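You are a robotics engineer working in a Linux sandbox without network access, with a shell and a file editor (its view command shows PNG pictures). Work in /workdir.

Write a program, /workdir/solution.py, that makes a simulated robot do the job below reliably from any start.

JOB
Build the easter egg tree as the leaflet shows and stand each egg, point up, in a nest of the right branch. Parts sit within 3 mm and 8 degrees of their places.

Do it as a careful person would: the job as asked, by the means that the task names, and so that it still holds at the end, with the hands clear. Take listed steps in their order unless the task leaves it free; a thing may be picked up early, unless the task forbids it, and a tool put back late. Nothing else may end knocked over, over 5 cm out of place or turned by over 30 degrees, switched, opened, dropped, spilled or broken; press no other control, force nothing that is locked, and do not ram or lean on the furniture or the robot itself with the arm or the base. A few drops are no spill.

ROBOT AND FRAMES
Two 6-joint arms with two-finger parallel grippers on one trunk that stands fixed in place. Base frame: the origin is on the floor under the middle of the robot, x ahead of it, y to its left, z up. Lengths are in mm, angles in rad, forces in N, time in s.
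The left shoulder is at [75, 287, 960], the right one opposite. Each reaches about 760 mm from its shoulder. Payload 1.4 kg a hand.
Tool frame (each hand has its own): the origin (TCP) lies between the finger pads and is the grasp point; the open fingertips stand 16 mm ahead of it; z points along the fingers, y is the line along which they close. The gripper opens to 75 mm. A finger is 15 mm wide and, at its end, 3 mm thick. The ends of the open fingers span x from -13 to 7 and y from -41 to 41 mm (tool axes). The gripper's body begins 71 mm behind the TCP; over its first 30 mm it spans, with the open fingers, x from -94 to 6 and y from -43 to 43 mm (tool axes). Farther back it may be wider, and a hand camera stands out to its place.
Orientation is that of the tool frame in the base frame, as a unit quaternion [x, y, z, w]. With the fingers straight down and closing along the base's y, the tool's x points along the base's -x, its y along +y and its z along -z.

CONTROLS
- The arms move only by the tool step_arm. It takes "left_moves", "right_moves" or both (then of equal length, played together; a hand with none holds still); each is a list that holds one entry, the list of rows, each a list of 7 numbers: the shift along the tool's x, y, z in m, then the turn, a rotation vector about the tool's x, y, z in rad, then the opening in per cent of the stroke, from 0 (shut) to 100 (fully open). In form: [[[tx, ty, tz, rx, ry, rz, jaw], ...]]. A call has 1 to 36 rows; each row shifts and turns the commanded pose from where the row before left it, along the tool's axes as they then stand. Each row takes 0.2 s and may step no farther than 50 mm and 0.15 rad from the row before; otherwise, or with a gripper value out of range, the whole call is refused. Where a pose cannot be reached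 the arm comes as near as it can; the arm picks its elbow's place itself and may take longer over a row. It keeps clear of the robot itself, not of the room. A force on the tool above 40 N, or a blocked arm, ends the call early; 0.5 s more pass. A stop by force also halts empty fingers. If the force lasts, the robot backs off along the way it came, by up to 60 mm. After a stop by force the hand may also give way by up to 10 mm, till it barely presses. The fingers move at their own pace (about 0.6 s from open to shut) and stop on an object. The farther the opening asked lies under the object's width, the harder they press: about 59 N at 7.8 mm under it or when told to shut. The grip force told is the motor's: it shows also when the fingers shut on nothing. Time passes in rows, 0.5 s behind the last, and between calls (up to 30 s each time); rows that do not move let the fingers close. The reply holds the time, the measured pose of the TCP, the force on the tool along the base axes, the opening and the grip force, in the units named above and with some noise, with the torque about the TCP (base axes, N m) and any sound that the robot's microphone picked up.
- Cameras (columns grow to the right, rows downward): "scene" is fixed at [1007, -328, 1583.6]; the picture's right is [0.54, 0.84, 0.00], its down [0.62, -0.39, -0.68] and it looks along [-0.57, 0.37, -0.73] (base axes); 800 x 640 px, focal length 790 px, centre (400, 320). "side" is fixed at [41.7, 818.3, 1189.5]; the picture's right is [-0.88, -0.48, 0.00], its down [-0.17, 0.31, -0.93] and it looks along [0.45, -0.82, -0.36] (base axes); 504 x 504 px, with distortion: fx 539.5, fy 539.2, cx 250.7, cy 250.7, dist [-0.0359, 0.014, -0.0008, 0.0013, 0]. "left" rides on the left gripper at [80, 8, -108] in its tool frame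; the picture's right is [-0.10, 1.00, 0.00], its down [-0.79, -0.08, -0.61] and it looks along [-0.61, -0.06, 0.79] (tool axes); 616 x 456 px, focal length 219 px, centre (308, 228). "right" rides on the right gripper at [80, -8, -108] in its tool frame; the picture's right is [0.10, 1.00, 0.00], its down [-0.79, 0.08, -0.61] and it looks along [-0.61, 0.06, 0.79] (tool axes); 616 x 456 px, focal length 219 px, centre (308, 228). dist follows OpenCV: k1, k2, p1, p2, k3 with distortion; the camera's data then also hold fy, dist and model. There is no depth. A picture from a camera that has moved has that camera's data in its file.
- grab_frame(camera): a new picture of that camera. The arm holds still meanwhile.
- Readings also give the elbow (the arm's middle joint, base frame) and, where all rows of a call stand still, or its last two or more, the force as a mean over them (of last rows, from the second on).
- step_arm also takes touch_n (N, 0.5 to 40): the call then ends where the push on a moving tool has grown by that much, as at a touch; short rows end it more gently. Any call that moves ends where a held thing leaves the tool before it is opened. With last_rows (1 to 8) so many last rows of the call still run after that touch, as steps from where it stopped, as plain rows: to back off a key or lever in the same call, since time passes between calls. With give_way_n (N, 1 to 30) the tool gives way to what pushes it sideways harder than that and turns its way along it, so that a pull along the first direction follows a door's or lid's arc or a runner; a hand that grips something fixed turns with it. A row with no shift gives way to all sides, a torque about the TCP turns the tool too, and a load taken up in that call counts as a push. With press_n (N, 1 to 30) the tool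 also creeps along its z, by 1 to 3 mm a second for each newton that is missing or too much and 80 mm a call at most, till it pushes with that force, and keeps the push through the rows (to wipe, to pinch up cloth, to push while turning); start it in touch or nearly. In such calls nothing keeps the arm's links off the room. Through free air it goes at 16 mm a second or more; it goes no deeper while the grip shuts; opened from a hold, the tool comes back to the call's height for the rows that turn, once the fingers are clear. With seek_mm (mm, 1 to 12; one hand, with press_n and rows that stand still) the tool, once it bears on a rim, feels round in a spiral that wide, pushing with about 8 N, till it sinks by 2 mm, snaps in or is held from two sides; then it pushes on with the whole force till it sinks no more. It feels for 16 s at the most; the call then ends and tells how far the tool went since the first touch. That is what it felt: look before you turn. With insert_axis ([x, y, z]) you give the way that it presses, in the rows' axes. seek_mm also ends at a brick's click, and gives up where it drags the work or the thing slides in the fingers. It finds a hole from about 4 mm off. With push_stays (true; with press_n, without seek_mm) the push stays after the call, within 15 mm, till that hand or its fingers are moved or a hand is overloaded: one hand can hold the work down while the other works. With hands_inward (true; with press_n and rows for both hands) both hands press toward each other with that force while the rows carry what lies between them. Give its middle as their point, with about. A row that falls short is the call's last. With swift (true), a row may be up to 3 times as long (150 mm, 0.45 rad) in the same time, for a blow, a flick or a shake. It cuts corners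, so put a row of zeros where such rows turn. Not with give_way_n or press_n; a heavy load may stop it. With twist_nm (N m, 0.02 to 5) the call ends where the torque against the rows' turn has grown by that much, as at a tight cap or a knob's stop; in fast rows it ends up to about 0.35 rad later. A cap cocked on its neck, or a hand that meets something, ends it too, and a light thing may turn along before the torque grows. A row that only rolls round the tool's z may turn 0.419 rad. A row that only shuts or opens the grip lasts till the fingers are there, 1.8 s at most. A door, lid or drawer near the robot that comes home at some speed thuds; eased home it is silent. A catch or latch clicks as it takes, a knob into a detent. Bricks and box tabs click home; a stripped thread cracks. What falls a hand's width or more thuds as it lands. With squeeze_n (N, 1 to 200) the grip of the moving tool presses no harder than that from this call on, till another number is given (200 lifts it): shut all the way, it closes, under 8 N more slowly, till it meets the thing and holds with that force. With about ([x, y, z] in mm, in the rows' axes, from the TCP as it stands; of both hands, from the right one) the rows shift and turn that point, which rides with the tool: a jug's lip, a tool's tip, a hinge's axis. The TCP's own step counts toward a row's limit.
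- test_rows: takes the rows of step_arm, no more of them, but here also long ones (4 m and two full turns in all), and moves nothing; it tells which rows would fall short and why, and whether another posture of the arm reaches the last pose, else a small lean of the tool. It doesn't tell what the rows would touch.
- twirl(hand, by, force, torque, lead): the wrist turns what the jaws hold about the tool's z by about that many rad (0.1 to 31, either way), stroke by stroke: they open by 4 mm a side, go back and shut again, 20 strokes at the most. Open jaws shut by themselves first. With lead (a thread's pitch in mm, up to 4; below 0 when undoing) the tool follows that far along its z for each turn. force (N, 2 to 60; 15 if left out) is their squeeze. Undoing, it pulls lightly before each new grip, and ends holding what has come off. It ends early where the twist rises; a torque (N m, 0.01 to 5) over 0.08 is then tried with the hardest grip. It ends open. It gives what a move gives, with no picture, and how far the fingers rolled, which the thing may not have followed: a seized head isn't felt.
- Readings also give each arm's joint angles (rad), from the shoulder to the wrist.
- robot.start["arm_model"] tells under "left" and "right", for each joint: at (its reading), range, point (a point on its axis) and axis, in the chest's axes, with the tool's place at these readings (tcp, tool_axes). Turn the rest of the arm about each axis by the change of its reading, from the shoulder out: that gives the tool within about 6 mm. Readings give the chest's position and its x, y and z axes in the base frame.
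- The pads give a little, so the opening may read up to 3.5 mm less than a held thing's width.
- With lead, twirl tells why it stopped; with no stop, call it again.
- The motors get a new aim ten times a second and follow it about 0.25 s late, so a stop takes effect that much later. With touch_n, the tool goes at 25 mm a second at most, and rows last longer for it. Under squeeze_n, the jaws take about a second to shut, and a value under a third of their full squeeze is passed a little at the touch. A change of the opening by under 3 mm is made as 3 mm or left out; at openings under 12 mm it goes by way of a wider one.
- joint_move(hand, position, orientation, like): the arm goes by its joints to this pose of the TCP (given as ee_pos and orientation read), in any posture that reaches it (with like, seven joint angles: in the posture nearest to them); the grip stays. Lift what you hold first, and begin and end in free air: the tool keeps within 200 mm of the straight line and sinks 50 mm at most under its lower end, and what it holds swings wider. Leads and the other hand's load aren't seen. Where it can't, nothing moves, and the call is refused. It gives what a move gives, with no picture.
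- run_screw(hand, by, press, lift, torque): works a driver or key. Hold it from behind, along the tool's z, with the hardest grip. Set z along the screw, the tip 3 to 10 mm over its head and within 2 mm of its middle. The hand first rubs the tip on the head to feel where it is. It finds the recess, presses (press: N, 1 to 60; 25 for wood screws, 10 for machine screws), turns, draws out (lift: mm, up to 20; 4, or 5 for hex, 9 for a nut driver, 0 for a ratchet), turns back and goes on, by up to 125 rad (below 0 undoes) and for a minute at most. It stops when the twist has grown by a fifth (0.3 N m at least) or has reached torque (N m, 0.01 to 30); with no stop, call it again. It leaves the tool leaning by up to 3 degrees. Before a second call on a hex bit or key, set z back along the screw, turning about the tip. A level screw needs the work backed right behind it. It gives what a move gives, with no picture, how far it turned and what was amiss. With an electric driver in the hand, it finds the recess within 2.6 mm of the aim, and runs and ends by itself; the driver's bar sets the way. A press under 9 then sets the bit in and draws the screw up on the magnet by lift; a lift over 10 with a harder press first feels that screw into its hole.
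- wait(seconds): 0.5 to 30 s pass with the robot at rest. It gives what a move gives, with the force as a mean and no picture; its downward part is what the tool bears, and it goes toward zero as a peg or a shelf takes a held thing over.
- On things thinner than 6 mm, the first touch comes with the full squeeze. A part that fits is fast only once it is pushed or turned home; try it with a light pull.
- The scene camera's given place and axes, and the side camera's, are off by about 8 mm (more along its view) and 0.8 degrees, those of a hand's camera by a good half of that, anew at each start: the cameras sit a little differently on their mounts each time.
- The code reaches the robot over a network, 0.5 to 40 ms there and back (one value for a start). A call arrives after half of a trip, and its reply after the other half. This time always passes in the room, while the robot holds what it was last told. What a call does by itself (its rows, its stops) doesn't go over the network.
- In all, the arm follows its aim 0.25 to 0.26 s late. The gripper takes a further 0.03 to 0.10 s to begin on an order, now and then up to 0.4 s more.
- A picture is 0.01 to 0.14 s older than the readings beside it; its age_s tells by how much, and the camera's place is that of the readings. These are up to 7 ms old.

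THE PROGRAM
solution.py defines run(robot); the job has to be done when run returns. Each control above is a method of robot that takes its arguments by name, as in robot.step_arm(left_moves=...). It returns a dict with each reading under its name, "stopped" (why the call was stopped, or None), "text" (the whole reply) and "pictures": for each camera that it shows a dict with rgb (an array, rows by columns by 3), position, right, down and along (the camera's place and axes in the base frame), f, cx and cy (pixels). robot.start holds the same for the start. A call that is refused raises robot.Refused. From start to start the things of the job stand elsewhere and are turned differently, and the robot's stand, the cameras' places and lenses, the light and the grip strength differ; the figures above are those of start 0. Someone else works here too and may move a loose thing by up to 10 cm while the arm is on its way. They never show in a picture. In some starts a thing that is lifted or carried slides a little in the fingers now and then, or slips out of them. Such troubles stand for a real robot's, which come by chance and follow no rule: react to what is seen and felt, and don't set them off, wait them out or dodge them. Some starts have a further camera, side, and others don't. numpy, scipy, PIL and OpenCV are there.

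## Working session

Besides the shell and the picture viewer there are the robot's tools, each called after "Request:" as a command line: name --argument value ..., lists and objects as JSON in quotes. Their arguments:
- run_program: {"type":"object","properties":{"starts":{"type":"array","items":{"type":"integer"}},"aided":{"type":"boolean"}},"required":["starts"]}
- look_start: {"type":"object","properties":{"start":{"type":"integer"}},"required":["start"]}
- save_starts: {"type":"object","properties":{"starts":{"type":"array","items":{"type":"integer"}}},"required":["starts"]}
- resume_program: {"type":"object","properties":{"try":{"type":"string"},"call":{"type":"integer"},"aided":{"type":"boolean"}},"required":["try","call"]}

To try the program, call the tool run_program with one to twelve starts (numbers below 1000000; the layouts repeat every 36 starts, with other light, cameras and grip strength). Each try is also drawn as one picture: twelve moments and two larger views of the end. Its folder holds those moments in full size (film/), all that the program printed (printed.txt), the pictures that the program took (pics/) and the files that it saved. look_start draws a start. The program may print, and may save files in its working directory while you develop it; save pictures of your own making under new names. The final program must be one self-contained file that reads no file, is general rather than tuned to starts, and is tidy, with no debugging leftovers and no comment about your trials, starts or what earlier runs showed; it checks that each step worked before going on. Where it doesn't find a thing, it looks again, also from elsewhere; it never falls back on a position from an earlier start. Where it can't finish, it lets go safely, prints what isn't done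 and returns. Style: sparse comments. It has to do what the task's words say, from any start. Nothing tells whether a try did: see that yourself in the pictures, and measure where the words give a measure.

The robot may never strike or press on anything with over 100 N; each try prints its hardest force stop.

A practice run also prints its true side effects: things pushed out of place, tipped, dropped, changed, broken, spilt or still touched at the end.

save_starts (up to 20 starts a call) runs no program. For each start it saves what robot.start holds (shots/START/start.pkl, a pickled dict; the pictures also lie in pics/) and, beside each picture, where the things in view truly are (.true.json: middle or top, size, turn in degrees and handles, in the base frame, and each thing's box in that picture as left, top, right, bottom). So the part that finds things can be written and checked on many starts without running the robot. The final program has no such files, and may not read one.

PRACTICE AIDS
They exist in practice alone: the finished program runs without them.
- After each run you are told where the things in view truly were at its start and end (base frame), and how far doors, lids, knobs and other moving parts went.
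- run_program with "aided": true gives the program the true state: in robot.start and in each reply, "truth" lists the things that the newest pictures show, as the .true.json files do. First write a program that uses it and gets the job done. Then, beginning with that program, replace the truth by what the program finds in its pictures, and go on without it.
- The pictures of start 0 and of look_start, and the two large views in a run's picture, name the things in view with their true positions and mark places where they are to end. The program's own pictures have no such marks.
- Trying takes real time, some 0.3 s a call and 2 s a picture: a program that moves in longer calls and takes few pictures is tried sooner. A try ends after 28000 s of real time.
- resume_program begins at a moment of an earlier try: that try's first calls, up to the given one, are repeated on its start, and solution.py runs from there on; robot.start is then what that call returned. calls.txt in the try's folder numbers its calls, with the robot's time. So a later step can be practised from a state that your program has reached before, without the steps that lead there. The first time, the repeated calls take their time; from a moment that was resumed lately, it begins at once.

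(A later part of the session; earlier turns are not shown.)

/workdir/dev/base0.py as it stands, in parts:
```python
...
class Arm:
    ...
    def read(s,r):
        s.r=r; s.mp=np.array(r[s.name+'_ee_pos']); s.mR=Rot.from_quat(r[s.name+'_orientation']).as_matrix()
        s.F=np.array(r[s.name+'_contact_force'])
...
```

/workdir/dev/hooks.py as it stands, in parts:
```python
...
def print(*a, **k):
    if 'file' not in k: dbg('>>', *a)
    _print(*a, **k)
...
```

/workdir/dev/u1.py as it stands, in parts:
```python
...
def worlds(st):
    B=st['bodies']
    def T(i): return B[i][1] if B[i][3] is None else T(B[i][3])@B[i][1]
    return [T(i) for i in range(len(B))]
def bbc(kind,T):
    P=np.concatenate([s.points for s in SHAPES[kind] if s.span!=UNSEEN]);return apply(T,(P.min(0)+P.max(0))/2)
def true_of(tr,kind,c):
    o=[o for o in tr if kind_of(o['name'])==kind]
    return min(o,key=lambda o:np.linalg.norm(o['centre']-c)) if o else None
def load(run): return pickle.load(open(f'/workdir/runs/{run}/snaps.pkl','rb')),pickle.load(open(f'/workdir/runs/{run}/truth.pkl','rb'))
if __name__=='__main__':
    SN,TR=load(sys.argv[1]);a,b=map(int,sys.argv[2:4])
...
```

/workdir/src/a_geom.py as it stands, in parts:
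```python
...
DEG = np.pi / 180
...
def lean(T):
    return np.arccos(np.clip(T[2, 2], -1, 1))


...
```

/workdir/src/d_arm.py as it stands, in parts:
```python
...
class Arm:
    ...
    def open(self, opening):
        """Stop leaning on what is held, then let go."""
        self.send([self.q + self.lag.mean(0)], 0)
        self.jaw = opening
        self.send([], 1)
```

```bash
cd /workdir && grep -nE "PUT|FORGET|>>|plan|wide" runs/011_start38/log.txt | cut -c1-170 | head -30; python3 dev/u1.py 011_start38 5 75 | cut -c1-170
```

```text
12:[8 32s] plan 0.7s trunk piece [291.2   3.4 752. ] lean 0.0 hd -4.4 cost 1.4 left to peg [439.7  57.7 778. ] tilt 0 rough 0
58:[47 70s] PUT trunk piece on peg [0.6 0.3 0.1] lean 0.1 hd 0.4 holds True | tree leans []
59:[47 70s] plan 0.1s long branch [519.1 282.7 752. ] lean 0.0 hd 90.1 cost 0.6 left to trunk piece [439.3  57.4 811.7] tilt -10 rough 0
108:[88 126s]   wide long branch share 0.86 [ 0.8  0.2 -4.1] [-0.6 -0.7 -0.2]
134:[109 143s] PUT long branch on trunk piece [-0.1  0.2  1.2] lean 1.5 hd -179.5 holds True | tree leans [0.2]
135:[109 143s] plan 0.7s trunk piece [ 341.  -128.7  752.1] lean 0.1 hd -0.5 cost 1.6 right to trunk piece [439.9  58.9 823.5] tilt -20 rough 0
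304:[225 290s] >> the trunk piece does not go on to the peg
317:[236 302s] PUT trunk piece on board [ 3.6  1.6 -0. ] lean 0.0 hd -71.4 holds True | tree leans [0.4 0.7]
318:[236 302s] plan 0.5s trunk piece [528.7   4.4 752. ] lean 0.0 hd -71.1 cost 1.2 left to trunk piece [443.5  62.5 823. ] tilt -20 rough 0
321:[239 315s] FORGET trunk piece [527.8   1.6 752. ] lean 0.0 hd -76.9
323:[239 315s] >> the trunk piece is not where it was
328:[241 318s] plan 0.5s trunk piece [526.3   4.8 752. ] lean 0.1 hd 20.2 cost 1.2 left to trunk piece [442.1  61.4 823. ] tilt -20 rough 0
493:[355 442s] >> the trunk piece does not go on to the peg
504:[364 453s] PUT trunk piece on board [-0.4 -0.6 -0. ] lean 0.0 hd 71.7 holds True | tree leans [0.4 0.7]
505:[364 453s] plan 0.6s trunk piece [524.3 112.2 752. ] lean 0.0 hd 71.9 cost 0.9 left to trunk piece [442.2  57.7 820.5] tilt -10 rough 0
553:[404 501s] PUT trunk piece on trunk piece [-0.1  0.2 -0.5] lean 0.4 hd 89.9 holds True | tree leans [0.4 0.7]
554:[404 501s] plan 0.1s middle branch [439.4 284.5 751.8] lean 0.2 hd 90.3 cost 0.6 left to trunk piece [441.   60.7 855.4] tilt -10 rough 0
687:[496 620s]   wide middle branch share 0.60 [ 0. -0.  0.] [-0. -0.  0.]
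698:[502 631s]   wide middle branch share 0.66 [-0.7 -0.6 -4.4] [ 0.6  3.2 -0.5]
713:[511 642s] >> the middle branch does not go on to the peg
723:[522 666s] PUT middle branch on board [15.  17.8  0. ] lean 0.0 hd -179.9 holds False | tree leans [0.3 0.6 0.1]
724:[522 666s] plan 0.1s middle branch [302.   71.9 752. ] lean 0.0 hd -89.7 cost 1.4 left to trunk piece [447.1  58.8 855.8] tilt -10 rough 0
729:[527 671s] >> the left arm stopped: stopped in row 4 (left hand): the force on the tool passed its limit at 40 N (the readings are from after the stop); the commanded
730:[527 671s] plan 0.1s middle branch [302.   71.9 752.1] lean 0.0 hd -89.6 cost 1.4 left to trunk piece [446.5  57.7 855.8] tilt -10 rough 0
887:[636 802s] >> the middle branch does not go on to the peg
897:[647 825s] PUT middle branch on board [-0.5 -3.7 -0. ] lean 0.0 hd -179.8 holds True | tree leans [0.3 0.6 0.1]
898:[647 825s] plan 0.1s middle branch [323.6  56.5 752. ] lean 0.0 hd -89.5 cost 1.4 left to trunk piece [449.5  62.8 856.9] tilt -10 rough 0
1023:[736 930s]   wide middle branch share 0.56 [-0.1  0.1 -0.1] [ 0.4  0.2 -0. ]
1032:[741 939s]   wide middle branch share 0.66 [-0.4  0.6 -4.6] [ 5.   3.3 -0.4]
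1045:[749 950s]   wide middle branch share 0.59 [-0. -0.  0.] [-0.1  0.   0. ]
7 trunk  est rel [-148.8  -53.5   14.3] true rel [-149.  -54.   10.] | base err [-0.  -2.6 -4.4] | yaw est -3.6 0.2 true 87 -90 lean 0.4 0.1 true 0 0
8 trunk  est rel [-1.9 -1.4 76.6] true rel [-2. -2. 73.] | base err [ 0.2 -2.1 -4.4] | yaw est 1.2 0.2 true 90 -90 lean 1.3 0.1 true 1 0
9 trunk  est rel [ 1.4  0.2 68.2] true rel [ 1.  0. 65.] | base err [ 0.2 -2.1 -4.5] | yaw est 0.6 0.2 true 89 -90 lean 0.4 0.1 true 1 0
10 trunk  est rel [ 0.8 -2.  60.6] true rel [ 0. -2. 57.] | base err [ 0.1 -2.2 -4.5] | yaw est 0.0 0.2 true 89 -90 lean 0.2 0.0 true 1 0
11 trunk  est rel [ 0.6 -1.4 60.8] true rel [ 0. -2. 58.] | base err [ 0.1 -2.1 -4.5] | yaw est 0.1 0.2 true 89 -90 lean 0.2 0.0 true 1 0
12 trunk  est rel [-0.2 -0.9 53. ] true rel [-1. -1. 50.] | base err [ 0.  -2.1 -4.5] | yaw est -0.6 0.2 true 89 -90 lean 0.5 0.0 true 1 0
13 trunk  est rel [ 0.3 -0.1 52.5] true rel [-1. -1. 50.] | base err [ 0.  -2.3 -4.6] | yaw est -0.1 0.2 true 90 -90 lean 0.2 0.0 true 1 0
14 trunk  est rel [ 0.5  0.2 38.8] true rel [-1. -1. 36.] | base err [-0.  -2.4 -4.6] | yaw est -0.1 0.2 true 91 -90 lean 0.5 0.0 true 1 0
19 long b est rel [ 79.9 225.5 -47.9] true rel [ 80. 225. -48.] | base err [-0.7 -2.6 -0.3] | yaw est 90.1 0.9 true -90 91 lean 0.1 0.0 true 0 0
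20 long b est rel [ 0.8  3.8 58. ] true rel [-1.  4. 57.] | base err [-1.2 -2.4 -0.4] | yaw est -89.6 1.1 true 90 91 lean 2.5 0.0 true 1 0
21 long b est rel [ 1.4  1.  48. ] true rel [ 0.  1. 47.] | base err [-1.4 -2.2 -0.4] | yaw est -89.4 1.4 true 90 91 lean 0.5 0.1 true 2 0
22 long b est rel [ 1.8  0.3 42.7] true rel [ 0.  0. 42.] | base err [-1.4 -2.3 -0.4] | yaw est -89.3 1.6 true 90 91 lean 0.2 0.1 true 2 0
23 long b est rel [ 0.3  0.1 43.7] true rel [-2.  0. 43.] | base err [-1.5 -2.4 -0.5] | yaw est -89.0 1.8 true 91 91 lean 0.3 0.1 true 2 0
24 long b est rel [-0.  -0.9 43.5] true rel [-2. -1. 42.] | base err [-1.5 -2.4 -0.5] | yaw est -88.8 2.1 true 91 91 lean 0.2 0.1 true 2 0
25 long b est rel [ 0.9 -1.5 43. ] true rel [-1. -2. 42.] | base err [-1.3 -2.3 -0.6] | yaw est -88.9 2.3 true 91 91 lean 0.2 0.1 true 2 0
26 long b est rel [-0.9 -0.4 39.8] true rel [-2. -1. 39.] | base err [-1.  -2.  -0.6] | yaw est -88.6 2.4 true 91 91 lean 0.1 0.1 true 2 0
27 long b est rel [ 1.1 -1.9 44.7] true rel [ 0. -2. 43.] | base err [-1.  -1.8 -0.7] | yaw est -88.5 2.5 true 91 91 lean 0.2 0.1 true 3 0
28 long b est rel [ 1.1  0.1 43.5] true rel [ 0.  0. 38.] | base err [-0.9 -1.8 -0.7] | yaw est -88.3 2.8 true 91 91 lean 0.4 0.1 true 3 0
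29 long b est rel [-0.2  0.  43.5] true rel [-2.  0. 42.] | base err [-0.9 -1.7 -0.7] | yaw est -88.0 2.9 true 92 91 lean 0.1 0.1 true 3 0
30 long b est rel [ 1.1 -1.2 43.5] true rel [ 0. -1. 42.] | base err [-0.8 -1.5 -0.7] | yaw est -87.6 3.0 true 92 91 lean 0.1 0.1 true 3 0
31 long b est rel [-0.3  0.4 33.5] true rel [-1.  0. 32.] | base err [-0.6 -1.7 -0.5] | yaw est -87.5 3.0 true 92 91 lean 1.7 0.2 true 2 2
32 long b est rel [ 0.2  0.2 13.7] true rel [ 0.  0. 12.] | base err [ 0.2 -1.3 -0.6] | yaw est -87.9 2.6 true 92 91 lean 0.1 0.2 true 3 1
33 long b est rel [ 0.1  0.1 13.6] true rel [ 0.  0. 12.] | base err [ 0.4 -1.3 -0.6] | yaw est -87.9 2.7 true 92 91 lean 0.0 0.2 true 4 1
37 trunk  est rel [-100.3 -187.8  -25.7] true rel [-100. -187.  -26.] | base err [ 0.3 -0.6 -0.4] | yaw est 4.2 2.1 true -90 91 lean 0.9 0.1 true 0 0
38 trunk  est rel [-0.8 -5.5 87.1] true rel [-2. -6. 86.] | base err [ 0.  -1.3 -0.3] | yaw est -88.4 2.1 true 177 91 lean 0.2 0.1 true 0 0
39 trunk  est rel [ 1.7 -2.3 73.6] true rel [ 0. -3. 73.] | base err [-0.1 -1.3 -0.3] | yaw est -89.6 2.0 true 175 91 lean 0.1 0.1 true 0 0
40 trunk  est rel [ 1.3 -0.7 67.8] true rel [ 0. -1. 67.] | base err [-0.3 -1.  -0.2] | yaw est -90.0 2.0 true 174 91 lean 0.2 0.1 true 1 0
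41 trunk  est rel [-0.5  0.3 64.5] true rel [-2.  0. 64.] | base err [-0.2 -1.  -0.2] | yaw est -89.7 2.0 true 175 91 lean 0.2 0.1 true 0 0
42 trunk  est rel [ 0.4  0.7 65. ] true rel [-1.  1. 64.] | base err [-0.  -0.8 -0.2] | yaw est -89.8 1.9 true 174 91 lean 0.1 0.2 true 0 0
43 trunk  est rel [-1.4 -2.1 62.9] true rel [-3. -2. 63.] | base err [ 0.3 -0.4 -0.2] | yaw est -89.9 1.7 true 174 91 lean 1.6 0.2 true 0 0
44 trunk  est rel [ 0.7  1.2 62.6] true rel [-1.  2. 63.] | base err [ 0.4 -0.5 -0.3] | yaw est -90.3 1.7 true 174 91 lean 0.0 0.2 true 1 0
45 trunk  est rel [-0.4 -0.5 62.1] true rel [-2.  0. 62.] | base err [ 0.6 -0.4 -0.3] | yaw est -89.9 1.7 true 174 91 lean 0.6 0.2 true 1 0
46 trunk  est rel [-0.4  0.1 63.6] true rel [-2.  0. 64.] | base err [ 0.7 -0.3 -0.4] | yaw est -90.0 1.7 true 174 91 lean 0.4 0.2 true 1 0
47 trunk  est rel [ 0.5  0.4 63.8] true rel [-1.  1. 64.] | base err [ 0.8  0.  -0.4] | yaw est -90.5 1.7 true 174 91 lean 0.1 0.2 true 1 0
48 trunk  est rel [-1.4 -1.9 64.7] true rel [-3. -2. 65.] | base err [ 1.2  0.1 -0.4] | yaw est -90.2 1.6 true 174 91 lean 1.2 0.3 true 1 0
49 trunk  est rel [ 1.3  0.5 62.4] true rel [ 0.  1. 63.] | base err [ 1.3  0.1 -0.5] | yaw est -90.5 1.5 true 174 91 lean 0.3 0.3 true 2 0
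50 trunk  est rel [-0.1 -2.1 63.8] true rel [-1. -2. 64.] | base err [ 1.4  0.2 -0.6] | yaw est -90.3 1.6 true 174 91 lean 0.5 0.3 true 1 0
51 trunk  est rel [ 1.  -0.8 65.5] true rel [ 0. -1. 66.] | base err [ 1.5  0.2 -0.7] | yaw est -90.3 1.6 true 174 91 lean 0.1 0.3 true 2 0
52 trunk  est rel [ 1.2  0.1 75.9] true rel [ 0.  0. 75.] | base err [ 1.9  0.2 -0.7] | yaw est -90.3 1.3 true 174 90 lean 1.3 0.3 true 2 0
53 trunk  est rel [ 2.7  2.6 82.1] true rel [ 2.  3. 82.] | base err [ 1.8  0.5 -0.8] | yaw est -90.2 1.3 true 175 90 lean 1.8 0.3 true 3 0
54 trunk  est rel [ 1.5  2.6 81.9] true rel [ 1.  3. 81.] | base err [ 1.7  0.6 -0.8] | yaw est -90.4 1.3 true 175 90 lean 1.7 0.3 true 3 0
55 trunk  est rel [ 1.5  1.2 78.1] true rel [ 1.  1. 77.] | base err [ 1.9  0.9 -0.8] | yaw est -90.4 1.3 true 175 90 lean 0.9 0.4 true 2 0
56 trunk  est rel [ 0.6 -0.1 70.2] true rel [ 0.  0. 70.] | base err [ 1.8  1.1 -0.9] | yaw est -90.1 1.3 true 176 90 lean 0.5 0.4 true 1 0
57 trunk  est rel [ 3.7  2.3 78.6] true rel [ 3.  3. 78.] | base err [ 1.9  1.3 -0.9] | yaw est -90.0 1.2 true 175 90 lean 1.0 0.4 true 2 0
58 trunk  est rel [ 1.6  0.3 66.8] true rel [ 1.  1. 67.] | base err [ 1.9  1.7 -1. ] | yaw est -90.9 1.2 true 172 90 lean 0.1 0.4 true 1 0
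59 trunk  est rel [ 2.3  2.3 66.5] true rel [ 2.  3. 66.] | base err [ 1.9  1.7 -1.1] | yaw est -90.8 1.2 true 173 90 lean 0.3 0.4 true 1 0
60 trunk  est rel [ 0.9  0.9 64.3] true rel [ 0.  1. 64.] | base err [ 2.   1.8 -1.1] | yaw est -90.7 1.2 true 173 90 lean 0.3 0.4 true 1 0
61 trunk  est rel [ 2.   1.4 67.3] true rel [ 1.  2. 67.] | base err [ 2.1  2.1 -1.1] | yaw est -90.9 1.2 true 173 90 lean 0.6 0.4 true 1 0
62 trunk  est rel [ 3.   1.8 66.2] true rel [ 1.  2. 67.] | base err [ 2.1  2.1 -1.1] | yaw est -91.8 1.2 true 173 90 lean 1.4 0.4 true 1 0
63 trunk  est rel [ 72.8 -64.7 -11.5] true rel [ 71. -66. -10.] | base err [ 3.2  2.1 -1. ] | yaw est -75.3 1.3 true -170 90 lean 1.9 0.4 true 1 0
64 trunk  est rel [ 89.2 -54.5 -15.1] true rel [ 88. -55. -13.] | base err [ 4.8  2.2 -1. ] | yaw est -74.9 1.1 true -169 90 lean 2.3 0.5 true 5 0
65 trunk  est rel [ 80.6 -60.2 -26.5] true rel [ 80. -61. -24.] | base err [ 4.7  2.4 -1.1] | yaw est -74.7 1.2 true -169 90 lean 0.4 0.4 true 3 0
73 trunk  est rel [ 85.6 -55.4 -24.8] true rel [ 85. -57. -26.] | base err [ 1.   0.5 -1.1] | yaw est 23.9 1.4 true -160 90 lean 0.5 0.4 true 0 0
74 trunk  est rel [-0.3 -2.6 84.7] true rel [ 0. -3. 83.] | base err [ 1.3  1.2 -1. ] | yaw est 0.6 1.4 true 176 90 lean 0.5 0.4 true 0 0
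```

```bash
cd /workdir && grep -nE "PUT|FORGET|>>|wide|REPLY|tipping" runs/011_start36/log.txt | cut -c1-200 | head -40
```

```text
73:[54 91s] PUT trunk piece on peg [0.8 0.2 0.3] lean 0.8 hd -0.7 holds True | tree leans []
131:[100 157s] PUT long branch on trunk piece [0.1 0.5 0.7] lean 0.2 hd 179.3 holds True | tree leans [0.2]
206:[155 228s] PUT trunk piece on trunk piece [ 0.5  0.1 -0.5] lean 1.2 hd 0.7 holds True | tree leans [0.2 0.3]
282:[212 306s] PUT middle branch on trunk piece [-0.2  0.2 -0.7] lean 1.3 hd -179.1 holds True | tree leans [0.3 0.4 0.5]
328:[248 352s] PUT trunk piece on trunk piece [-0.1  0.3 -0.3] lean 1.2 hd 0.7 holds True | tree leans [0.3 0.4 0.6 1. ]
363:[279 394s] PUT short branch on trunk piece [ 0.3  0.5 -0.6] lean 0.4 hd -0.0 holds True | tree leans [0.3 0.4 0.5 0.7 0.4]
364:[279 394s] FORGET bird [ 341.4 -263.3  752. ] lean 0.0 hd -0.4
392:[300 421s] PUT bird on board [-0.3 -4.  -0. ] lean 0.0 hd -0.1 holds True | tree leans [0.2 0.3 0.4 0.6 0.4 0.4]
436:[336 470s] PUT bird on trunk piece [-0.  -0.8 -0.2] lean 1.3 hd -0.3 holds True | tree leans [0.3 0.4 0.5 0.8 0.4 0.3]
474:[376 539s] PUT red egg on long branch [-1.1  0.6  1.2] lean 2.8 hd -30.8 holds True | tree leans [1.3 4.4 4.4 4.7 4.6 4.1 3.9]
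495:[396 574s]   tipping short branch [ 1.6 -3.7 -1.5]
498:[399 576s]   tipping short branch [ 1.7 -5.6 -0.9]
501:[402 578s]   tipping short branch [0.2 0.  0.5]
507:[407 582s] PUT red egg on long branch [-0.  -0.4  1.9] lean 1.8 hd 106.1 holds True | tree leans [0.7 0.7 0.7 0.5 6.5 0.4 1.7 2.7]
535:[439 625s]   tipping middle branch [-0.6 -2.7 -0.1]
538:[439 625s] PUT blue egg on middle branch [-1.3  1.2 -0.1] lean 5.1 hd -170.3 holds True | tree leans [1.6 0.2 3.1 7.7 5.9 6.3 4.5 1.7 1.8]
559:[460 661s]   tipping middle branch [ 0.2  5.1 -0. ]
565:[465 665s] PUT blue egg on middle branch [0.4 0.9 1.4] lean 1.3 hd 148.6 holds True | tree leans [1.7 1.3 0.3 0.8 4.5 1.1 0.8 0.8 1.1 2.8]
604:[505 725s]   wide yellow egg share 0.98 [-1.4 -0.1  3.6] [-24.1   7.8  10.9]
605:[505 725s] FORGET yellow egg [450.3 116.1 905.5] lean 30.6 hd 27.6
607:[505 725s] PUT yellow egg on short branch [-2.9 -0.8  4.3] lean 30.6 hd -57.7 holds False | tree leans [2.5 0.6 1.1 1.6 7.6 8.7 7.9 1.8 1.4 4.4 1.5]
615:[511 741s]   tipping short branch [-0.5 -2.6  0.4]
652:[543 794s]   tipping short branch [ 1.3 -3.6  0.4]
658:[548 798s] PUT yellow egg on short branch [0.1 1.  1.1] lean 2.2 hd -60.6 holds True | tree leans [2.7 0.3 0.1 1.3 5.2 1.  1.  1.6 1.1 2.6 1.2]
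661:[551 810s]   tipping short branch [-1.   0.4  0.7]
665:[553 813s]   tipping short branch [-0.5 -1.2 -0.2]
669:[555 816s]   tipping short branch [0.4 1.3 0.1]
673:[557 820s]   tipping short branch [ 0.1 -0.2  0.1]
677:[559 823s]   tipping short branch [ 0.2  0.2 -0.5]
682:[564 836s]   tipping short branch [-0.8  0.5 -0.2]
685:[567 839s]   tipping short branch [-0.9  0.2 -0.6]
692:[574 849s]   tipping middle branch [-2.4 -1.3 -0.7]
693:[574 849s]   tipping short branch [0.1 3.9 0.1]
696:[577 852s]   tipping short branch [0.8 2.2 0.1]
702:[585 859s]   tipping middle branch [-1.4  3.4  0.7]
703:[585 859s]   tipping short branch [ 1.1 -0.8  0.4]
705:[585 859s]   wide yellow egg share 0.52 [-0.3  0.2 -0. ] [-0.1 -0.1 -0. ]
706:[585 859s] FORGET bird [449.6  73.8 919.2] lean 12.9 hd -2.1
708:[585 859s] PUT yellow egg on short branch [-13.8  -3.4  -0.4] lean 4.7 hd -50.3 holds False | tree leans [ 2.2  1.9  3.7  1.3  8.2 14.   2.2  2.7  2.8  2.4]
711:[587 865s] FORGET yellow egg [453.5 118.7 894.7] lean 6.8 hd 37.6
```

View /workdir/runs/011_start36/film.png

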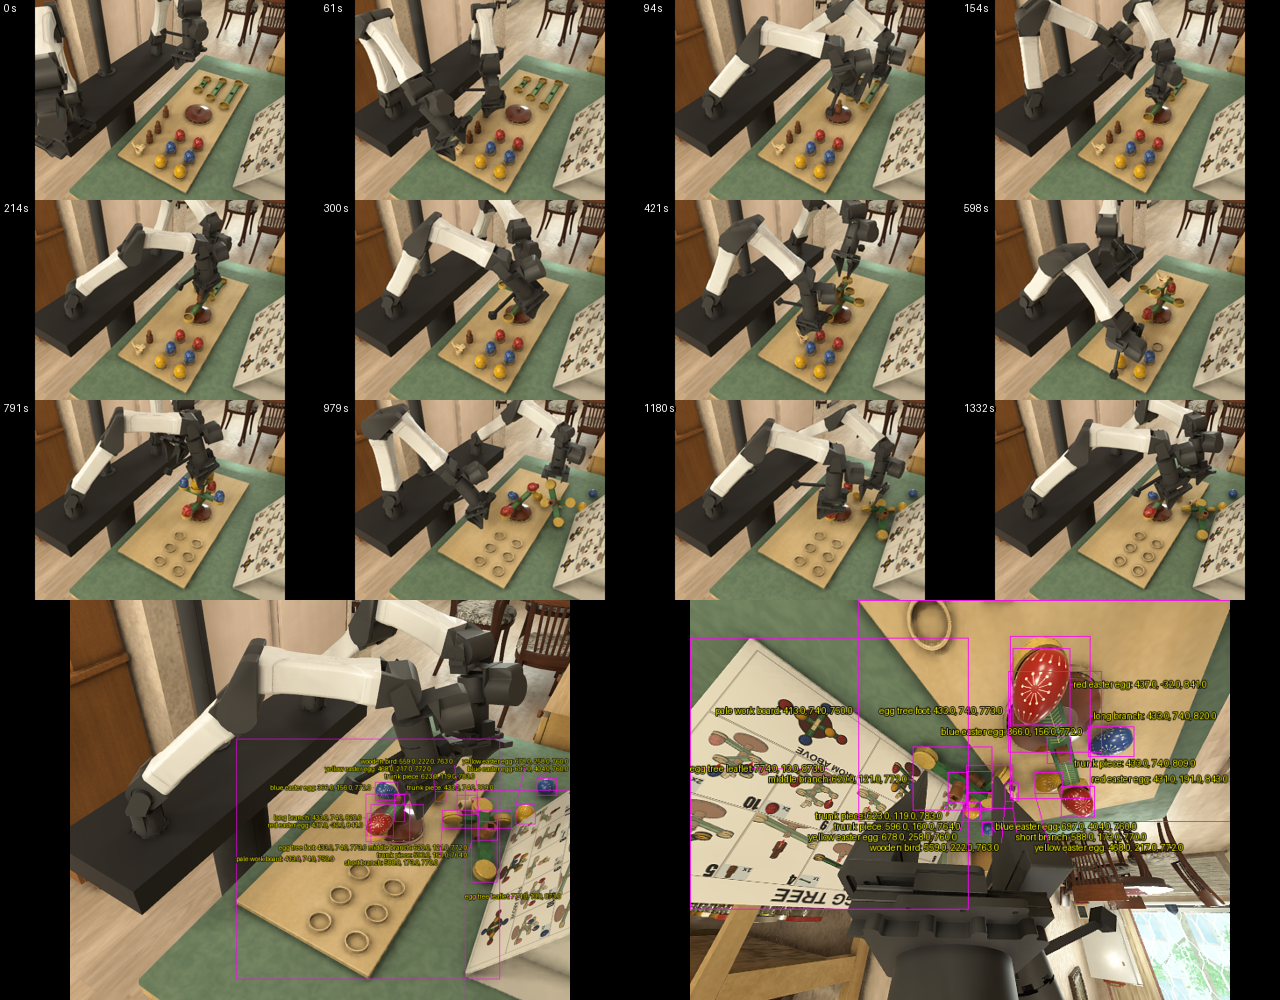

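```bash
cd /workdir && cat > dev/u2.py <<'E'
# per look: true tilt / estimated lean and position errors of the upper parts
import sys
sys.argv,A=sys.argv[:1],sys.argv[1:]
exec(open('/workdir/dev/u1.py').read().split("if __name__")[0])
SN,TR=load(A[0]);a,b=map(int,A[1:3]);kinds=A[3].split(',') if len(A)>3 else ['long','middle','short','bird','yellow']
for k in range(a,min(b,len(SN))):
    st=SN[k]['after'];W=worlds(st);B=st['bodies'];tr=(TR.get(st['pic']) or [])+(TR.get(st['pic']-1) or [] if len(SN[k]['arms'])==2 else [])
    held=[x['held'] for x in st['arms']];bo=true_of(tr,'board',np.zeros(3))
    if bo: off=np.r_[W[0][:2,3]-bo['centre'][:2],0]
    out=[]
    for i,x in enumerate(B):
        if x[0].split()[0] in kinds:
            c=bbc(x[0],W[i]);t=true_of(tr,x[0],c)
            if t and np.linalg.norm(c-off-t['centre'])<60 and (i in held or c[2]>800): out.append('%s%s %2.0f/%2d %s'%(x[0][:2],'*'*(i in held),lean(W[i])/DEG,t['tilt'],str(np.round(c-off-t['centre']).astype(int).tolist()).replace(' ','')))
    print(k,'c%d'%st['call'],' | '.join(out))
E
sed -n 566,760p runs/011_start36/log.txt | grep -vE "search 0|travel" | cut -c1-190 | head -120
```

```text
[465 665s] plan 1.7s yellow egg [ 440.7 -269.9  752. ] lean 0.0 hd 2.2 cost 2.6 left to short branch [448.1 112.5 908.7] tilt -50 rough 0
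[468 681s] look#141 l 3.4mm 0.5deg m0.69  0.1s
[469 683s]   line l err [2.4 1.1 7.4] F [-4.7  5.6  2.3]
[470 683s] look#142 l 0.5mm 0.1deg m0.54  0.2s
[471 685s]   hit l err [0.3 2.8 0.3]
[472 685s] look#143 l 0.6mm 0.1deg m0.54  0.2s
[473 687s]   hit l err [ 0.8  2.2 -4.4]
[474 687s] look#144 l 0.7mm 0.0deg m0.54  0.1s
[475 689s]   hit l err [ 0.   1.8 -3.4]
[476 689s] look#145 l 0.3mm 0.0deg m0.61  0.2s
[477 691s]   hit l err [-2.   2.8 -8. ]
[478 694s]   grip l (20,) 41.8 17.9
[479 694s] look#146 l 0.2mm 0.0deg m0.57 held [-0.2 -0.1  0. ] [ 0.  -0.2 -0. ]  0.1s
[480 696s]   line l err [ -0.7  -0.1 -31. ] F [  5.2  -8.2 -10. ]
[482 706s] watch 0.4s right True eye-target [-122.5 -172.2  126.1]
[484 706s] look#147 l 6.3mm 1.0deg m0.37 r 6.1mm 0.9deg m0.43 held [ 0.   0.1 -0.2] [-0.1 -0.3 -0.3] ye:66/89 tp:25/56 fo:40/32 ha:163/59 0.6s
[485 708s]   line l err [-1.2  0.2 -8.9] F [ 0.6 -0.7  2.2]
[487 708s] look#148 l 1.4mm 0.2deg m0.50 r 0.3mm 0.1deg m0.48 held [ 0.  -0.2  0. ] [-0.3 -0.2  0.4] ye:58/95 fo:80/50 0.6s
[488 711s]   hit l err [-1.1  2.8 -5. ]
[489 712s]   hit l err [-2.4  1.2 -3.4]
[490 714s]   hit l err [-2.4  0.2 -2.8]
[491 716s]   hit l err [-0.8  0.3 -0.2]
[492 718s]   line l err [0.7 1.7 1.1] F [-5.2  2.7 -0.6]
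[494 718s] look#149 l 0.8mm 0.2deg m0.51 r 0.7mm 0.1deg m0.49 held [ 0.  -0.1 -0.1] [-0.4 -0.3  0.4] bo:109/54 ye:61/95 ha:162/54 0.6s
[495 719s]   line l err [1.9 1.7 2. ] F [-5.8  3.1 -0.6]
[497 719s] look#150 l 0.3mm 0.1deg m0.44 r 0.2mm 0.0deg m0.34 held [ 0.2 -0.4  0.1] [-0.3 -0.   0.4] bo:108/47 ye:61/95 ha:158/59 0.7s
[498 721s]   line l err [ 4.4 -0.   3.1] F [-5.8  0.8 -0.1]
[500 721s] look#151 l 0.2mm 0.1deg m0.46 r 0.2mm 0.0deg m0.50 held [-0. -0.  0.] [-0.4 -0.2  0.2] bo:106/50 ye:61/95 0.6s
[502 723s]   open l (50.9,) 51.0
[503 725s]   line l err [-2.4  0.6  2.2] F [-0.3  0.2 -2.4]
[505 725s] look#152 l 0.6mm 0.1deg m0.65 r 0.2mm 0.0deg m0.50 bo:107/44 ye:82/37 0.8s
[505 725s]   wide yellow egg share 0.98 [-1.4 -0.1  3.6] [-24.1   7.8  10.9]
[505 725s] FORGET yellow egg [450.3 116.1 905.5] lean 30.6 hd 27.6
[505 725s] PUT yellow egg on short branch [-2.9 -0.8  4.3] lean 30.6 hd -57.7 holds False | tree leans [2.5 0.6 1.1 1.6 7.6 8.7 7.9 1.8 1.4 4.4 1.5]
[506 731s] watch 0.2s left True eye-target [-154.1   52.   167.4]
[507 731s] look#153 l 4.5mm 0.8deg m0.63  0.2s
[508 736s] watch 0.3s left True eye-target [-112.   -77.2  206.2]
[509 736s] look#154 l 4.4mm 0.9deg m0.66  0.1s
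[510 741s] watch 0.3s left True eye-target [-180.6   34.4  228.5]
[511 741s]   tipping short branch [-0.5 -2.6  0.4]
[511 741s] look#155 l 4.4mm 0.6deg m0.52  0.3s
[512 745s] watch 0.4s left True eye-target [-33.  158.7 220.5]
[513 745s] look#156 l 2.8mm 0.8deg m0.66  0.2s
[514 749s] watch 0.3s right True eye-target [-114.2   38.7  203.1]
[515 749s] look#157 r 5.6mm 1.6deg m0.45 be:16/50 ye:22/59 0.3s
[515 749s] plan 4.5s yellow egg [ 520.2 -271.9  752.1] lean 0.0 hd -3.6 cost 5.1 right to short branch [440.5   8.7 917.8] tilt -20 rough 0
[517 759s] look#158 r 4.4mm 0.6deg m0.42 fo:47/43 0.2s
[518 761s]   line r err [ 1.  -1.1  3.5] F [ 1.7 -1.6  2.5]
[519 761s] look#159 r 1.2mm 0.1deg m0.57 mb:23/43 fo:44/50 0.2s
[520 763s]   hit r err [ 1.7 -1.1  2.6]
[521 763s] look#160 r 0.3mm 0.1deg m0.57 mb:26/58 fo:42/57 0.2s
[522 765s]   hit r err [ 0.1 -1.3  0.4]
[523 765s] look#161 r 0.1mm 0.0deg m0.62 fo:43/44 0.2s
[524 768s]   grip r (20,) 40.9 17.5
[525 768s] look#162 r 0.2mm 0.0deg m0.56 held [-0.3  0.1  0.1] [ 0.1 -0.1 -0. ] fo:44/41 0.2s
[526 770s]   line r err [-1.7  0.6 -4.3] F [-0.3 -0.8 -3.4]
[528 780s] watch 0.6s left True eye-target [-117.3  223.3   75.8]
[530 780s] look#163 r 3.5mm 1.6deg m0.72 l 6.3mm 0.8deg m0.53 held [-0.1  0.2 -0.1] [ 0.5  0.8 -1. ] ye:80/85 bi:230/60 0.8s
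[533 782s] look#164 r 0.4mm 0.1deg m0.72 l 1.0mm 0.1deg m0.47 held [-0.1  0.  -0.2] [0.2 0.6 0.5] ye:85/87 0.7s
[534 784s]   line r err [ 2.  -1.2 -2.7] F [8.5 5.9 3.5]
[536 784s] look#165 r 0.5mm 0.1deg m0.72 l 0.2mm 0.0deg m0.48 held [-0.1  0.2  0.1] [ 0.1 -0.  -0.7] be:16/56 ye:81/86 0.5s
[537 787s]   hit r err [1.4 0.2 0.2]
[538 789s]   hit r err [ 1.6 -0.7  1.1]
[539 791s]   hit r err [1.4 0.8 2.5]
[540 792s]   hit r err [ 0.7 -0.7  1.5]
[541 794s]   line r err [-1.7  2.8 -0.7] F [6.5 7.5 2.7]
[543 794s]   tipping short branch [ 1.3 -3.6  0.4]
[543 794s] look#166 r 1.0mm 0.1deg m0.73 l 0.3mm 0.0deg m0.46 held [-0.1  0.1  0.1] [ 0.1 -0.4  0.1] ye:73/79 1.2s
[545 796s]   open r (50.9,) 51.0
[546 798s]   line r err [2.4 2.2 5.8] F [-2.8 -3.  -1.4]
[548 798s] look#167 r 1.3mm 0.2deg m0.75 l 0.3mm 0.0deg m0.51  0.9s
[548 798s] PUT yellow egg on short branch [0.1 1.  1.1] lean 2.2 hd -60.6 holds True | tree leans [2.7 0.3 0.1 1.3 5.2 1.  1.  1.6 1.1 2.6 1.2]
[548 798s] plan 2.0s yellow egg [443.9   5.3 909.1] lean 2.2 hd 26.4 cost 2.5 left to short branch [450.9 119.  907.6] tilt -25 rough 0
[551 810s]   tipping short branch [-1.   0.4  0.7]
[551 810s] look#168 l 4.5mm 0.6deg m0.40 bi:289/59 0.8s
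[552 813s]   line l err [-0.3  4.3 -7.4] F [ 8.2 -2.5  2. ]
[553 813s]   tipping short branch [-0.5 -1.2 -0.2]
[553 813s] look#169 l 0.5mm 0.1deg m0.30 sb:85/53 ye:33/36 bi:336/58 1.0s
[554 816s]   hit l err [ 0.3  1.2 -3.7]
[555 816s]   tipping short branch [0.4 1.3 0.1]
[555 816s] look#170 l 0.3mm 0.1deg m0.50 sb:83/46 0.7s
[556 820s]   hit l err [-0.6 -0.2 -1.5]
[557 820s]   tipping short branch [ 0.1 -0.2  0.1]
[557 820s] look#171 l 0.2mm 0.0deg m0.35 sb:80/46 bi:352/60 1.0s
[558 823s]   grip l (20,) 40.9 17.2
[559 823s]   tipping short branch [ 0.2  0.2 -0.5]
[559 823s] look#172 l 0.1mm 0.0deg m0.40 held [-0.2  0.2  0.1] [-0.1  0.1 -0. ] sb:80/49 0.7s
[560 826s]   line l err [-1.9  0.8 -1.3] F [-8.4  4.5 -3.9]
[562 836s] watch 0.7s right True eye-target [-215.4 -128.    76.4]
[564 836s]   tipping short branch [-0.8  0.5 -0.2]
[564 836s] look#173 l 3.1mm 0.6deg m0.64 r 5.3mm 1.0deg m0.53 held [-0.1 -1.3  0.4] [-0.2 -1.2  0.1] sb:199/35 be:41/39 tp:20/40 ye:81/70 tp:20/45 tp:40/42 bi:144/46 1.1s
[565 839s]   line l err [-1.2 -5.7 11.5] F [1.1 0.1 9.6]
[567 839s]   tipping short branch [-0.9  0.2 -0.6]
[567 839s] look#174 l 1.4mm 0.2deg m0.64 r 1.5mm 0.1deg m0.50 held [ 0.2 -0.   0. ] [-0.4 -0.1  0.1] sb:198/39 tp:32/38 ye:83/84 tp:44/48 bi:151/36 1.1s
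[568 842s]   hit l err [ 1.5 -4.6 20.9]
[569 844s]   hit l err [ 2.6 -5.5 20.9]
[570 846s]   hit l err [ 5.  -8.  21.3]
[571 848s]   hit l err [ 5.  -7.9 21.1]
[572 849s]   line l err [ 4.5 -5.3 19.6] F [ 1.5  2.8 14. ]
[574 849s]   tipping middle branch [-2.4 -1.3 -0.7]
[574 849s]   tipping short branch [0.1 3.9 0.1]
[574 849s] look#175 l 0.8mm 0.1deg m0.64 r 0.8mm 0.1deg m0.54 held [ 0.2 -0.1 -0.1] [ 0.1 -0.4 -0.1] sb:237/56 tp:34/50 ye:70/87 tp:49/47 bi:156/59 1.8s
[575 852s]   line l err [ 4.2 -7.2 18.4] F [ 0.   2.  12.7]
[577 852s]   tipping short branch [0.8 2.2 0.1]
[577 852s] look#176 l 0.6mm 0.1deg m0.70 r 0.6mm 0.1deg m0.53 held [-0.  0. -0.] [ 0.6 -0.1 -0.2] ye:70/87 1.1s
[578 855s]   line l err [ 8.4 -6.8 20.1] F [ 3.1  3.3 15.1]
[580 855s] look#177 l 0.4mm 0.1deg m0.65 r 0.3mm 0.0deg m0.54 held [-0.  -0.1 -0.2] [ 0.4 -0.4  0.4] ye:70/86 bi:148/59 0.5s
[582 857s]   open l (50.9,) 51.0
[583 859s]   line l err [ 1.2 -0.6 -4.7] F [-8.2  2.1 -3. ]
[585 859s]   tipping middle branch [-1.4  3.4  0.7]
[585 859s]   tipping short branch [ 1.1 -0.8  0.4]
[585 859s] look#178 l 0.9mm 0.3deg m0.53 r 0.1mm 0.0deg m0.43 be:42/55 tp:26/50 ye:87/46 tp:41/46 bi:274/58 1.8s
[585 859s]   wide yellow egg share 0.52 [-0.3  0.2 -0. ] [-0.1 -0.1 -0. ]
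[585 859s] FORGET bird [449.6  73.8 919.2] lean 12.9 hd -2.1
[585 859s] search 1.5s missing ['yellow egg', 'bird'] 
[585 859s] PUT yellow egg on short branch [-13.8  -3.4  -0.4] lean 4.7 hd -50.3 holds False | tree leans [ 2.2  1.9  3.7  1.3  8.2 14.   2.2  2.7  2.8  2.4]
[586 865s] watch 0.2s left True eye-target [ 35.3 200.5  64.6]
[587 865s] look#179 l 0.9mm 0.2deg m0.22 be:41/51 ye:53/40 0.9s
[587 865s] FORGET yellow egg [453.5 118.7 894.7] lean 6.8 hd 37.6
[588 875s] watch 0.8s right True eye-target [-126.8   12.8  199.8]
```

```bash
cd /workdir && python3 dev/u2.py 011_start36 144 180 short,yellow,bird | cut -c1-150; grep -nE "PUT|FORGET|>>|wide|REPLY" runs/011_start43/log.txt | cut -c1-200 | head -40
```

```text
144 c474 sh  1/ 0 [-2,-1,1] | bi  1/ 0 [-1,-1,1]
145 c476 sh  1/ 0 [-2,-1,1] | bi  1/ 0 [-1,-1,1]
146 c479 sh  1/ 0 [-2,-1,1] | ye*  0/ 0 [-6,-2,0] | bi  1/ 0 [-1,-1,1]
147 c484 sh  0/ 0 [-2,7,1] | ye*  1/ 2 [-2,7,1] | bi  1/ 0 [-4,7,2]
148 c487 sh  3/ 2 [-3,7,2] | ye*  1/ 0 [-1,7,0] | bi  2/ 2 [-4,7,1]
149 c494 sh  4/ 4 [-4,6,1] | ye*  1/ 1 [-2,6,0] | bi  3/ 4 [-5,6,2]
150 c497 sh  4/ 4 [-4,6,1] | ye*  1/ 1 [-3,6,0] | bi  3/ 4 [-5,6,2]
151 c500 sh  6/ 5 [-4,6,0] | ye*  1/ 2 [-2,5,0] | bi  5/ 5 [-5,6,1]
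152 c505 sh  9/ 8 [-4,5,0] | ye  6/33 [0,-6,-1] | bi  8/ 8 [-5,6,1]
153 c507 sh  9/ 8 [-3,5,0] | bi  9/ 8 [-5,7,1]
154 c509 sh  9/ 8 [-3,5,0] | bi  9/ 8 [-5,7,1]
155 c511 sh  7/ 8 [-2,3,0] | bi  8/ 8 [-4,4,1]
156 c513 sh  8/ 8 [-3,4,0] | bi  8/ 8 [-4,5,1]
157 c515 sh  9/ 8 [-5,7,0] | bi 10/ 8 [-7,9,0]
158 c517 sh  8/ 8 [-3,6,0] | bi  9/ 8 [-5,8,0]
159 c519 sh  7/ 8 [1,3,0] | bi  7/ 8 [1,3,0]
160 c521 sh  6/ 8 [0,1,0] | bi  6/ 8 [-1,0,1]
161 c523 sh  5/ 8 [0,-1,0] | bi  5/ 8 [-1,-2,1]
162 c525 sh  5/ 8 [-1,-1,0] | ye*  0/ 1 [-6,1,0] | bi  5/ 8 [-1,-2,1]
163 c530 sh  9/ 8 [-1,7,0] | ye*  2/ 1 [-1,7,-1] | bi  9/ 8 [-3,7,0]
164 c533 sh  9/ 8 [-1,7,0] | ye*  0/ 2 [-1,8,-2] | bi  9/ 8 [-3,8,0]
165 c536 sh  8/ 8 [-1,8,-1] | ye*  0/ 2 [-1,8,-1] | bi  9/ 8 [-3,8,0]
166 c543 sh  1/ 0 [0,7,0] | ye*  0/ 2 [-1,8,-2] | bi  1/ 0 [-1,6,1]
167 c548 sh  1/ 0 [0,7,0] | ye  2/ 0 [0,9,-1] | bi  1/ 0 [-1,6,1]
168 c551 sh  1/ 0 [-3,5,0] | ye  2/ 0 [-4,8,0] | bi  3/ 0 [-4,6,1]
169 c553 sh  1/ 0 [-4,6,0] | ye  1/ 0 [-6,8,-2] | bi  2/ 0 [-5,6,1]
170 c555 sh  2/ 0 [-4,5,0] | ye  2/ 0 [-5,8,0] | bi  4/ 0 [-5,6,1]
171 c557 sh  1/ 0 [-4,6,0] | ye  2/ 0 [-5,9,0] | bi  3/ 0 [-5,6,1]
172 c559 sh  1/ 0 [-4,6,0] | ye*  2/ 0 [-5,9,0] | bi  3/ 0 [-5,6,1]
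173 c564 sh  4/17 [-3,0,-3] | ye*  0/ 2 [-3,7,0] | bi  4/15 [-2,-7,-2]
174 c567 sh  5/19 [-1,2,-1] | ye*  3/ 1 [-3,7,-1] | bi  5/16 [-2,-5,-1]
175 c574 sh 11/17 [-3,7,0] | ye*  4/ 2 [-3,8,0] | bi 11/13 [-4,7,0]
176 c577 sh 15/17 [-2,7,0] | ye*  3/ 2 [-3,7,1] | bi 15/13 [-2,9,0]
177 c580 sh 15/17 [-2,7,1] | ye*  4/ 3 [-2,8,0] | bi 15/12 [-1,8,0]
178 c585 sh 14/15 [-2,8,1] | ye  5/ 9 [-7,15,-29] | bi 13/10 [-2,8,0]
179 c587 sh 16/17 [-1,7,0] | ye  7/42 [-1,-20,3]
93:[67 105s] PUT trunk piece on peg [-0.6  0.1  0.2] lean 0.4 hd 1.4 holds True | tree leans []
148:[114 166s] PUT long branch on trunk piece [ 0.4 -0.3  1.6] lean 0.5 hd 179.7 holds True | tree leans [0.1]
186:[145 210s] PUT trunk piece on trunk piece [ 0.1 -0.1 -0.6] lean 0.7 hd 0.5 holds True | tree leans [0.1 0.1]
220:[175 257s] PUT middle branch on trunk piece [-0.3 -0.3 -0. ] lean 0.6 hd -179.6 holds True | tree leans [0.  0.1 0.1]
273:[215 309s] PUT trunk piece on trunk piece [ 0.6  0.5 -0.3] lean 0.9 hd -0.2 holds True | tree leans [0.  0.2 0.2 0.4]
321:[254 361s] PUT short branch on trunk piece [ 0.3  0.6 -0.4] lean 0.6 hd -0.2 holds True | tree leans [0.1 0.1 0.1 0.2 0.1]
322:[254 361s] FORGET bird [ 469.3 -343.3  757.4] lean 99.7 hd 178.1
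350:[278 401s] FORGET bird [372.2 -55.8 752. ] lean 0.0 hd -44.3
352:[278 401s] PUT bird on board [ -0.5   3.6 -17.2] lean 0.0 hd -0.4 holds False | tree leans [0.  0.1 0.1 0.2 0.1 0.1]
400:[317 452s] PUT bird on trunk piece [-0.1  0.7 -0.2] lean 1.3 hd 0.5 holds True | tree leans [0.  0.1 0.1 0.1 0.2 0.3]
437:[356 517s] PUT red egg on long branch [-1.5 -2.   0.5] lean 2.6 hd -5.7 holds True | tree leans [3.  6.  5.8 5.9 5.7 6.7 6.6]
483:[392 567s] PUT red egg on long branch [-0.  -0.3  0.4] lean 2.3 hd 110.5 holds True | tree leans [1.4 1.7 1.2 4.2 5.8 1.3 0.1 4.9]
516:[422 616s] PUT blue egg on middle branch [0.9 0.9 0.4] lean 2.9 hd 129.5 holds True | tree leans [1.4 0.3 2.2 2.5 4.5 2.6 4.8 2.8 3.9]
551:[457 671s] PUT blue egg on middle branch [-5.6 -0.2  1.2] lean 4.5 hd 90.5 holds False | tree leans [1.  1.7 2.8 2.6 2.6 2.7 2.1 3.5 3.5]
584:[490 721s] PUT blue egg on middle branch [-0.8 -0.6  1.2] lean 3.2 hd 90.2 holds True | tree leans [1.2 0.1 2.3 7.8 8.2 7.3 4.7 2.6 3.5]
618:[521 770s] PUT blue egg on middle branch [-1.9 -0.2  1. ] lean 0.1 hd 163.8 holds True | tree leans [0.8 0.4 0.8 1.2 2.3 1.  1.3 2.4 3.2 4.4]
642:[540 815s]   wide yellow egg share 0.82 [ 0.6 -2.4 -0.1] [4.3 1.3 1.9]
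657:[561 830s]   wide yellow egg share 0.85 [ 0.2 -0.9  1.7] [-4.2  5.1 -0. ]
659:[561 830s] PUT yellow egg on short branch [-0.7  1.2  1.9] lean 9.0 hd -60.2 holds True | tree leans [1.  3.2 1.5 2.  5.  7.6 7.1 3.5 4.9 4.6 1.4]
673:[570 849s] REPLY step_arm stopped in row 6 (right hand): the held thing left the tool; the commanded pose is now the measured one []
674:[572 851s] >> the right arm stopped: stopped in row 6 (right hand): the held thing left the tool; the commanded pose is now the measured one
675:[572 851s] FORGET yellow egg [ 575.4 -269.9  788.1] lean 1.3 hd -1.3
676:[573 852s] REPLY step_arm stopped in row 1 (right hand): the held thing left the tool; the commanded pose is now the measured one []
677:[575 853s] >> the right arm stopped: stopped in row 1 (right hand): the held thing left the tool; the commanded pose is now the measured one
709:[600 891s]   wide yellow egg share 1.00 [12.3  0.1  4.8] [ -0.4 -20.7  -3.8]
725:[618 909s]   wide yellow egg share 0.81 [5.  3.4 4.9] [  5.1 -19.8   2.3]
726:[618 909s] FORGET yellow egg [491.2   3.6 910.9] lean 16.3 hd 56.2
728:[618 909s] PUT yellow egg on short branch [ 5.7 -4.2  4.2] lean 16.3 hd -35.7 holds False | tree leans [1.3 2.4 1.1 0.7 1.7 0.4 3.  2.  4.7 4.9 2.1 1.7]
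770:[646 960s] FORGET bird [485.2  53.  915.7] lean 0.8 hd 0.0
778:[650 969s] >> the yellow egg is not to be found
796:[662 995s] FORGET bird [485.8  55.9 915.3] lean 2.1 hd 1.5
825:[680 1030s] >> the yellow egg is not to be found
843:[692 1055s] FORGET bird [486.1  54.5 915.9] lean 1.3 hd 1.0
868:[708 1086s] FORGET bird [485.6  55.  915.6] lean 0.5 hd -0.5
879:[714 1098s] >> the yellow egg is not to be found
897:[726 1123s] FORGET bird [486.4  55.3 915.5] lean 1.6 hd 2.5
926:[744 1156s] >> the yellow egg is not to be found
944:[756 1183s] FORGET bird [485.7  54.4 915.8] lean 0.6 hd 0.8
973:[774 1219s] >> the yellow egg is not to be found
1016:[802 1274s] >> the yellow egg is not to be found
```

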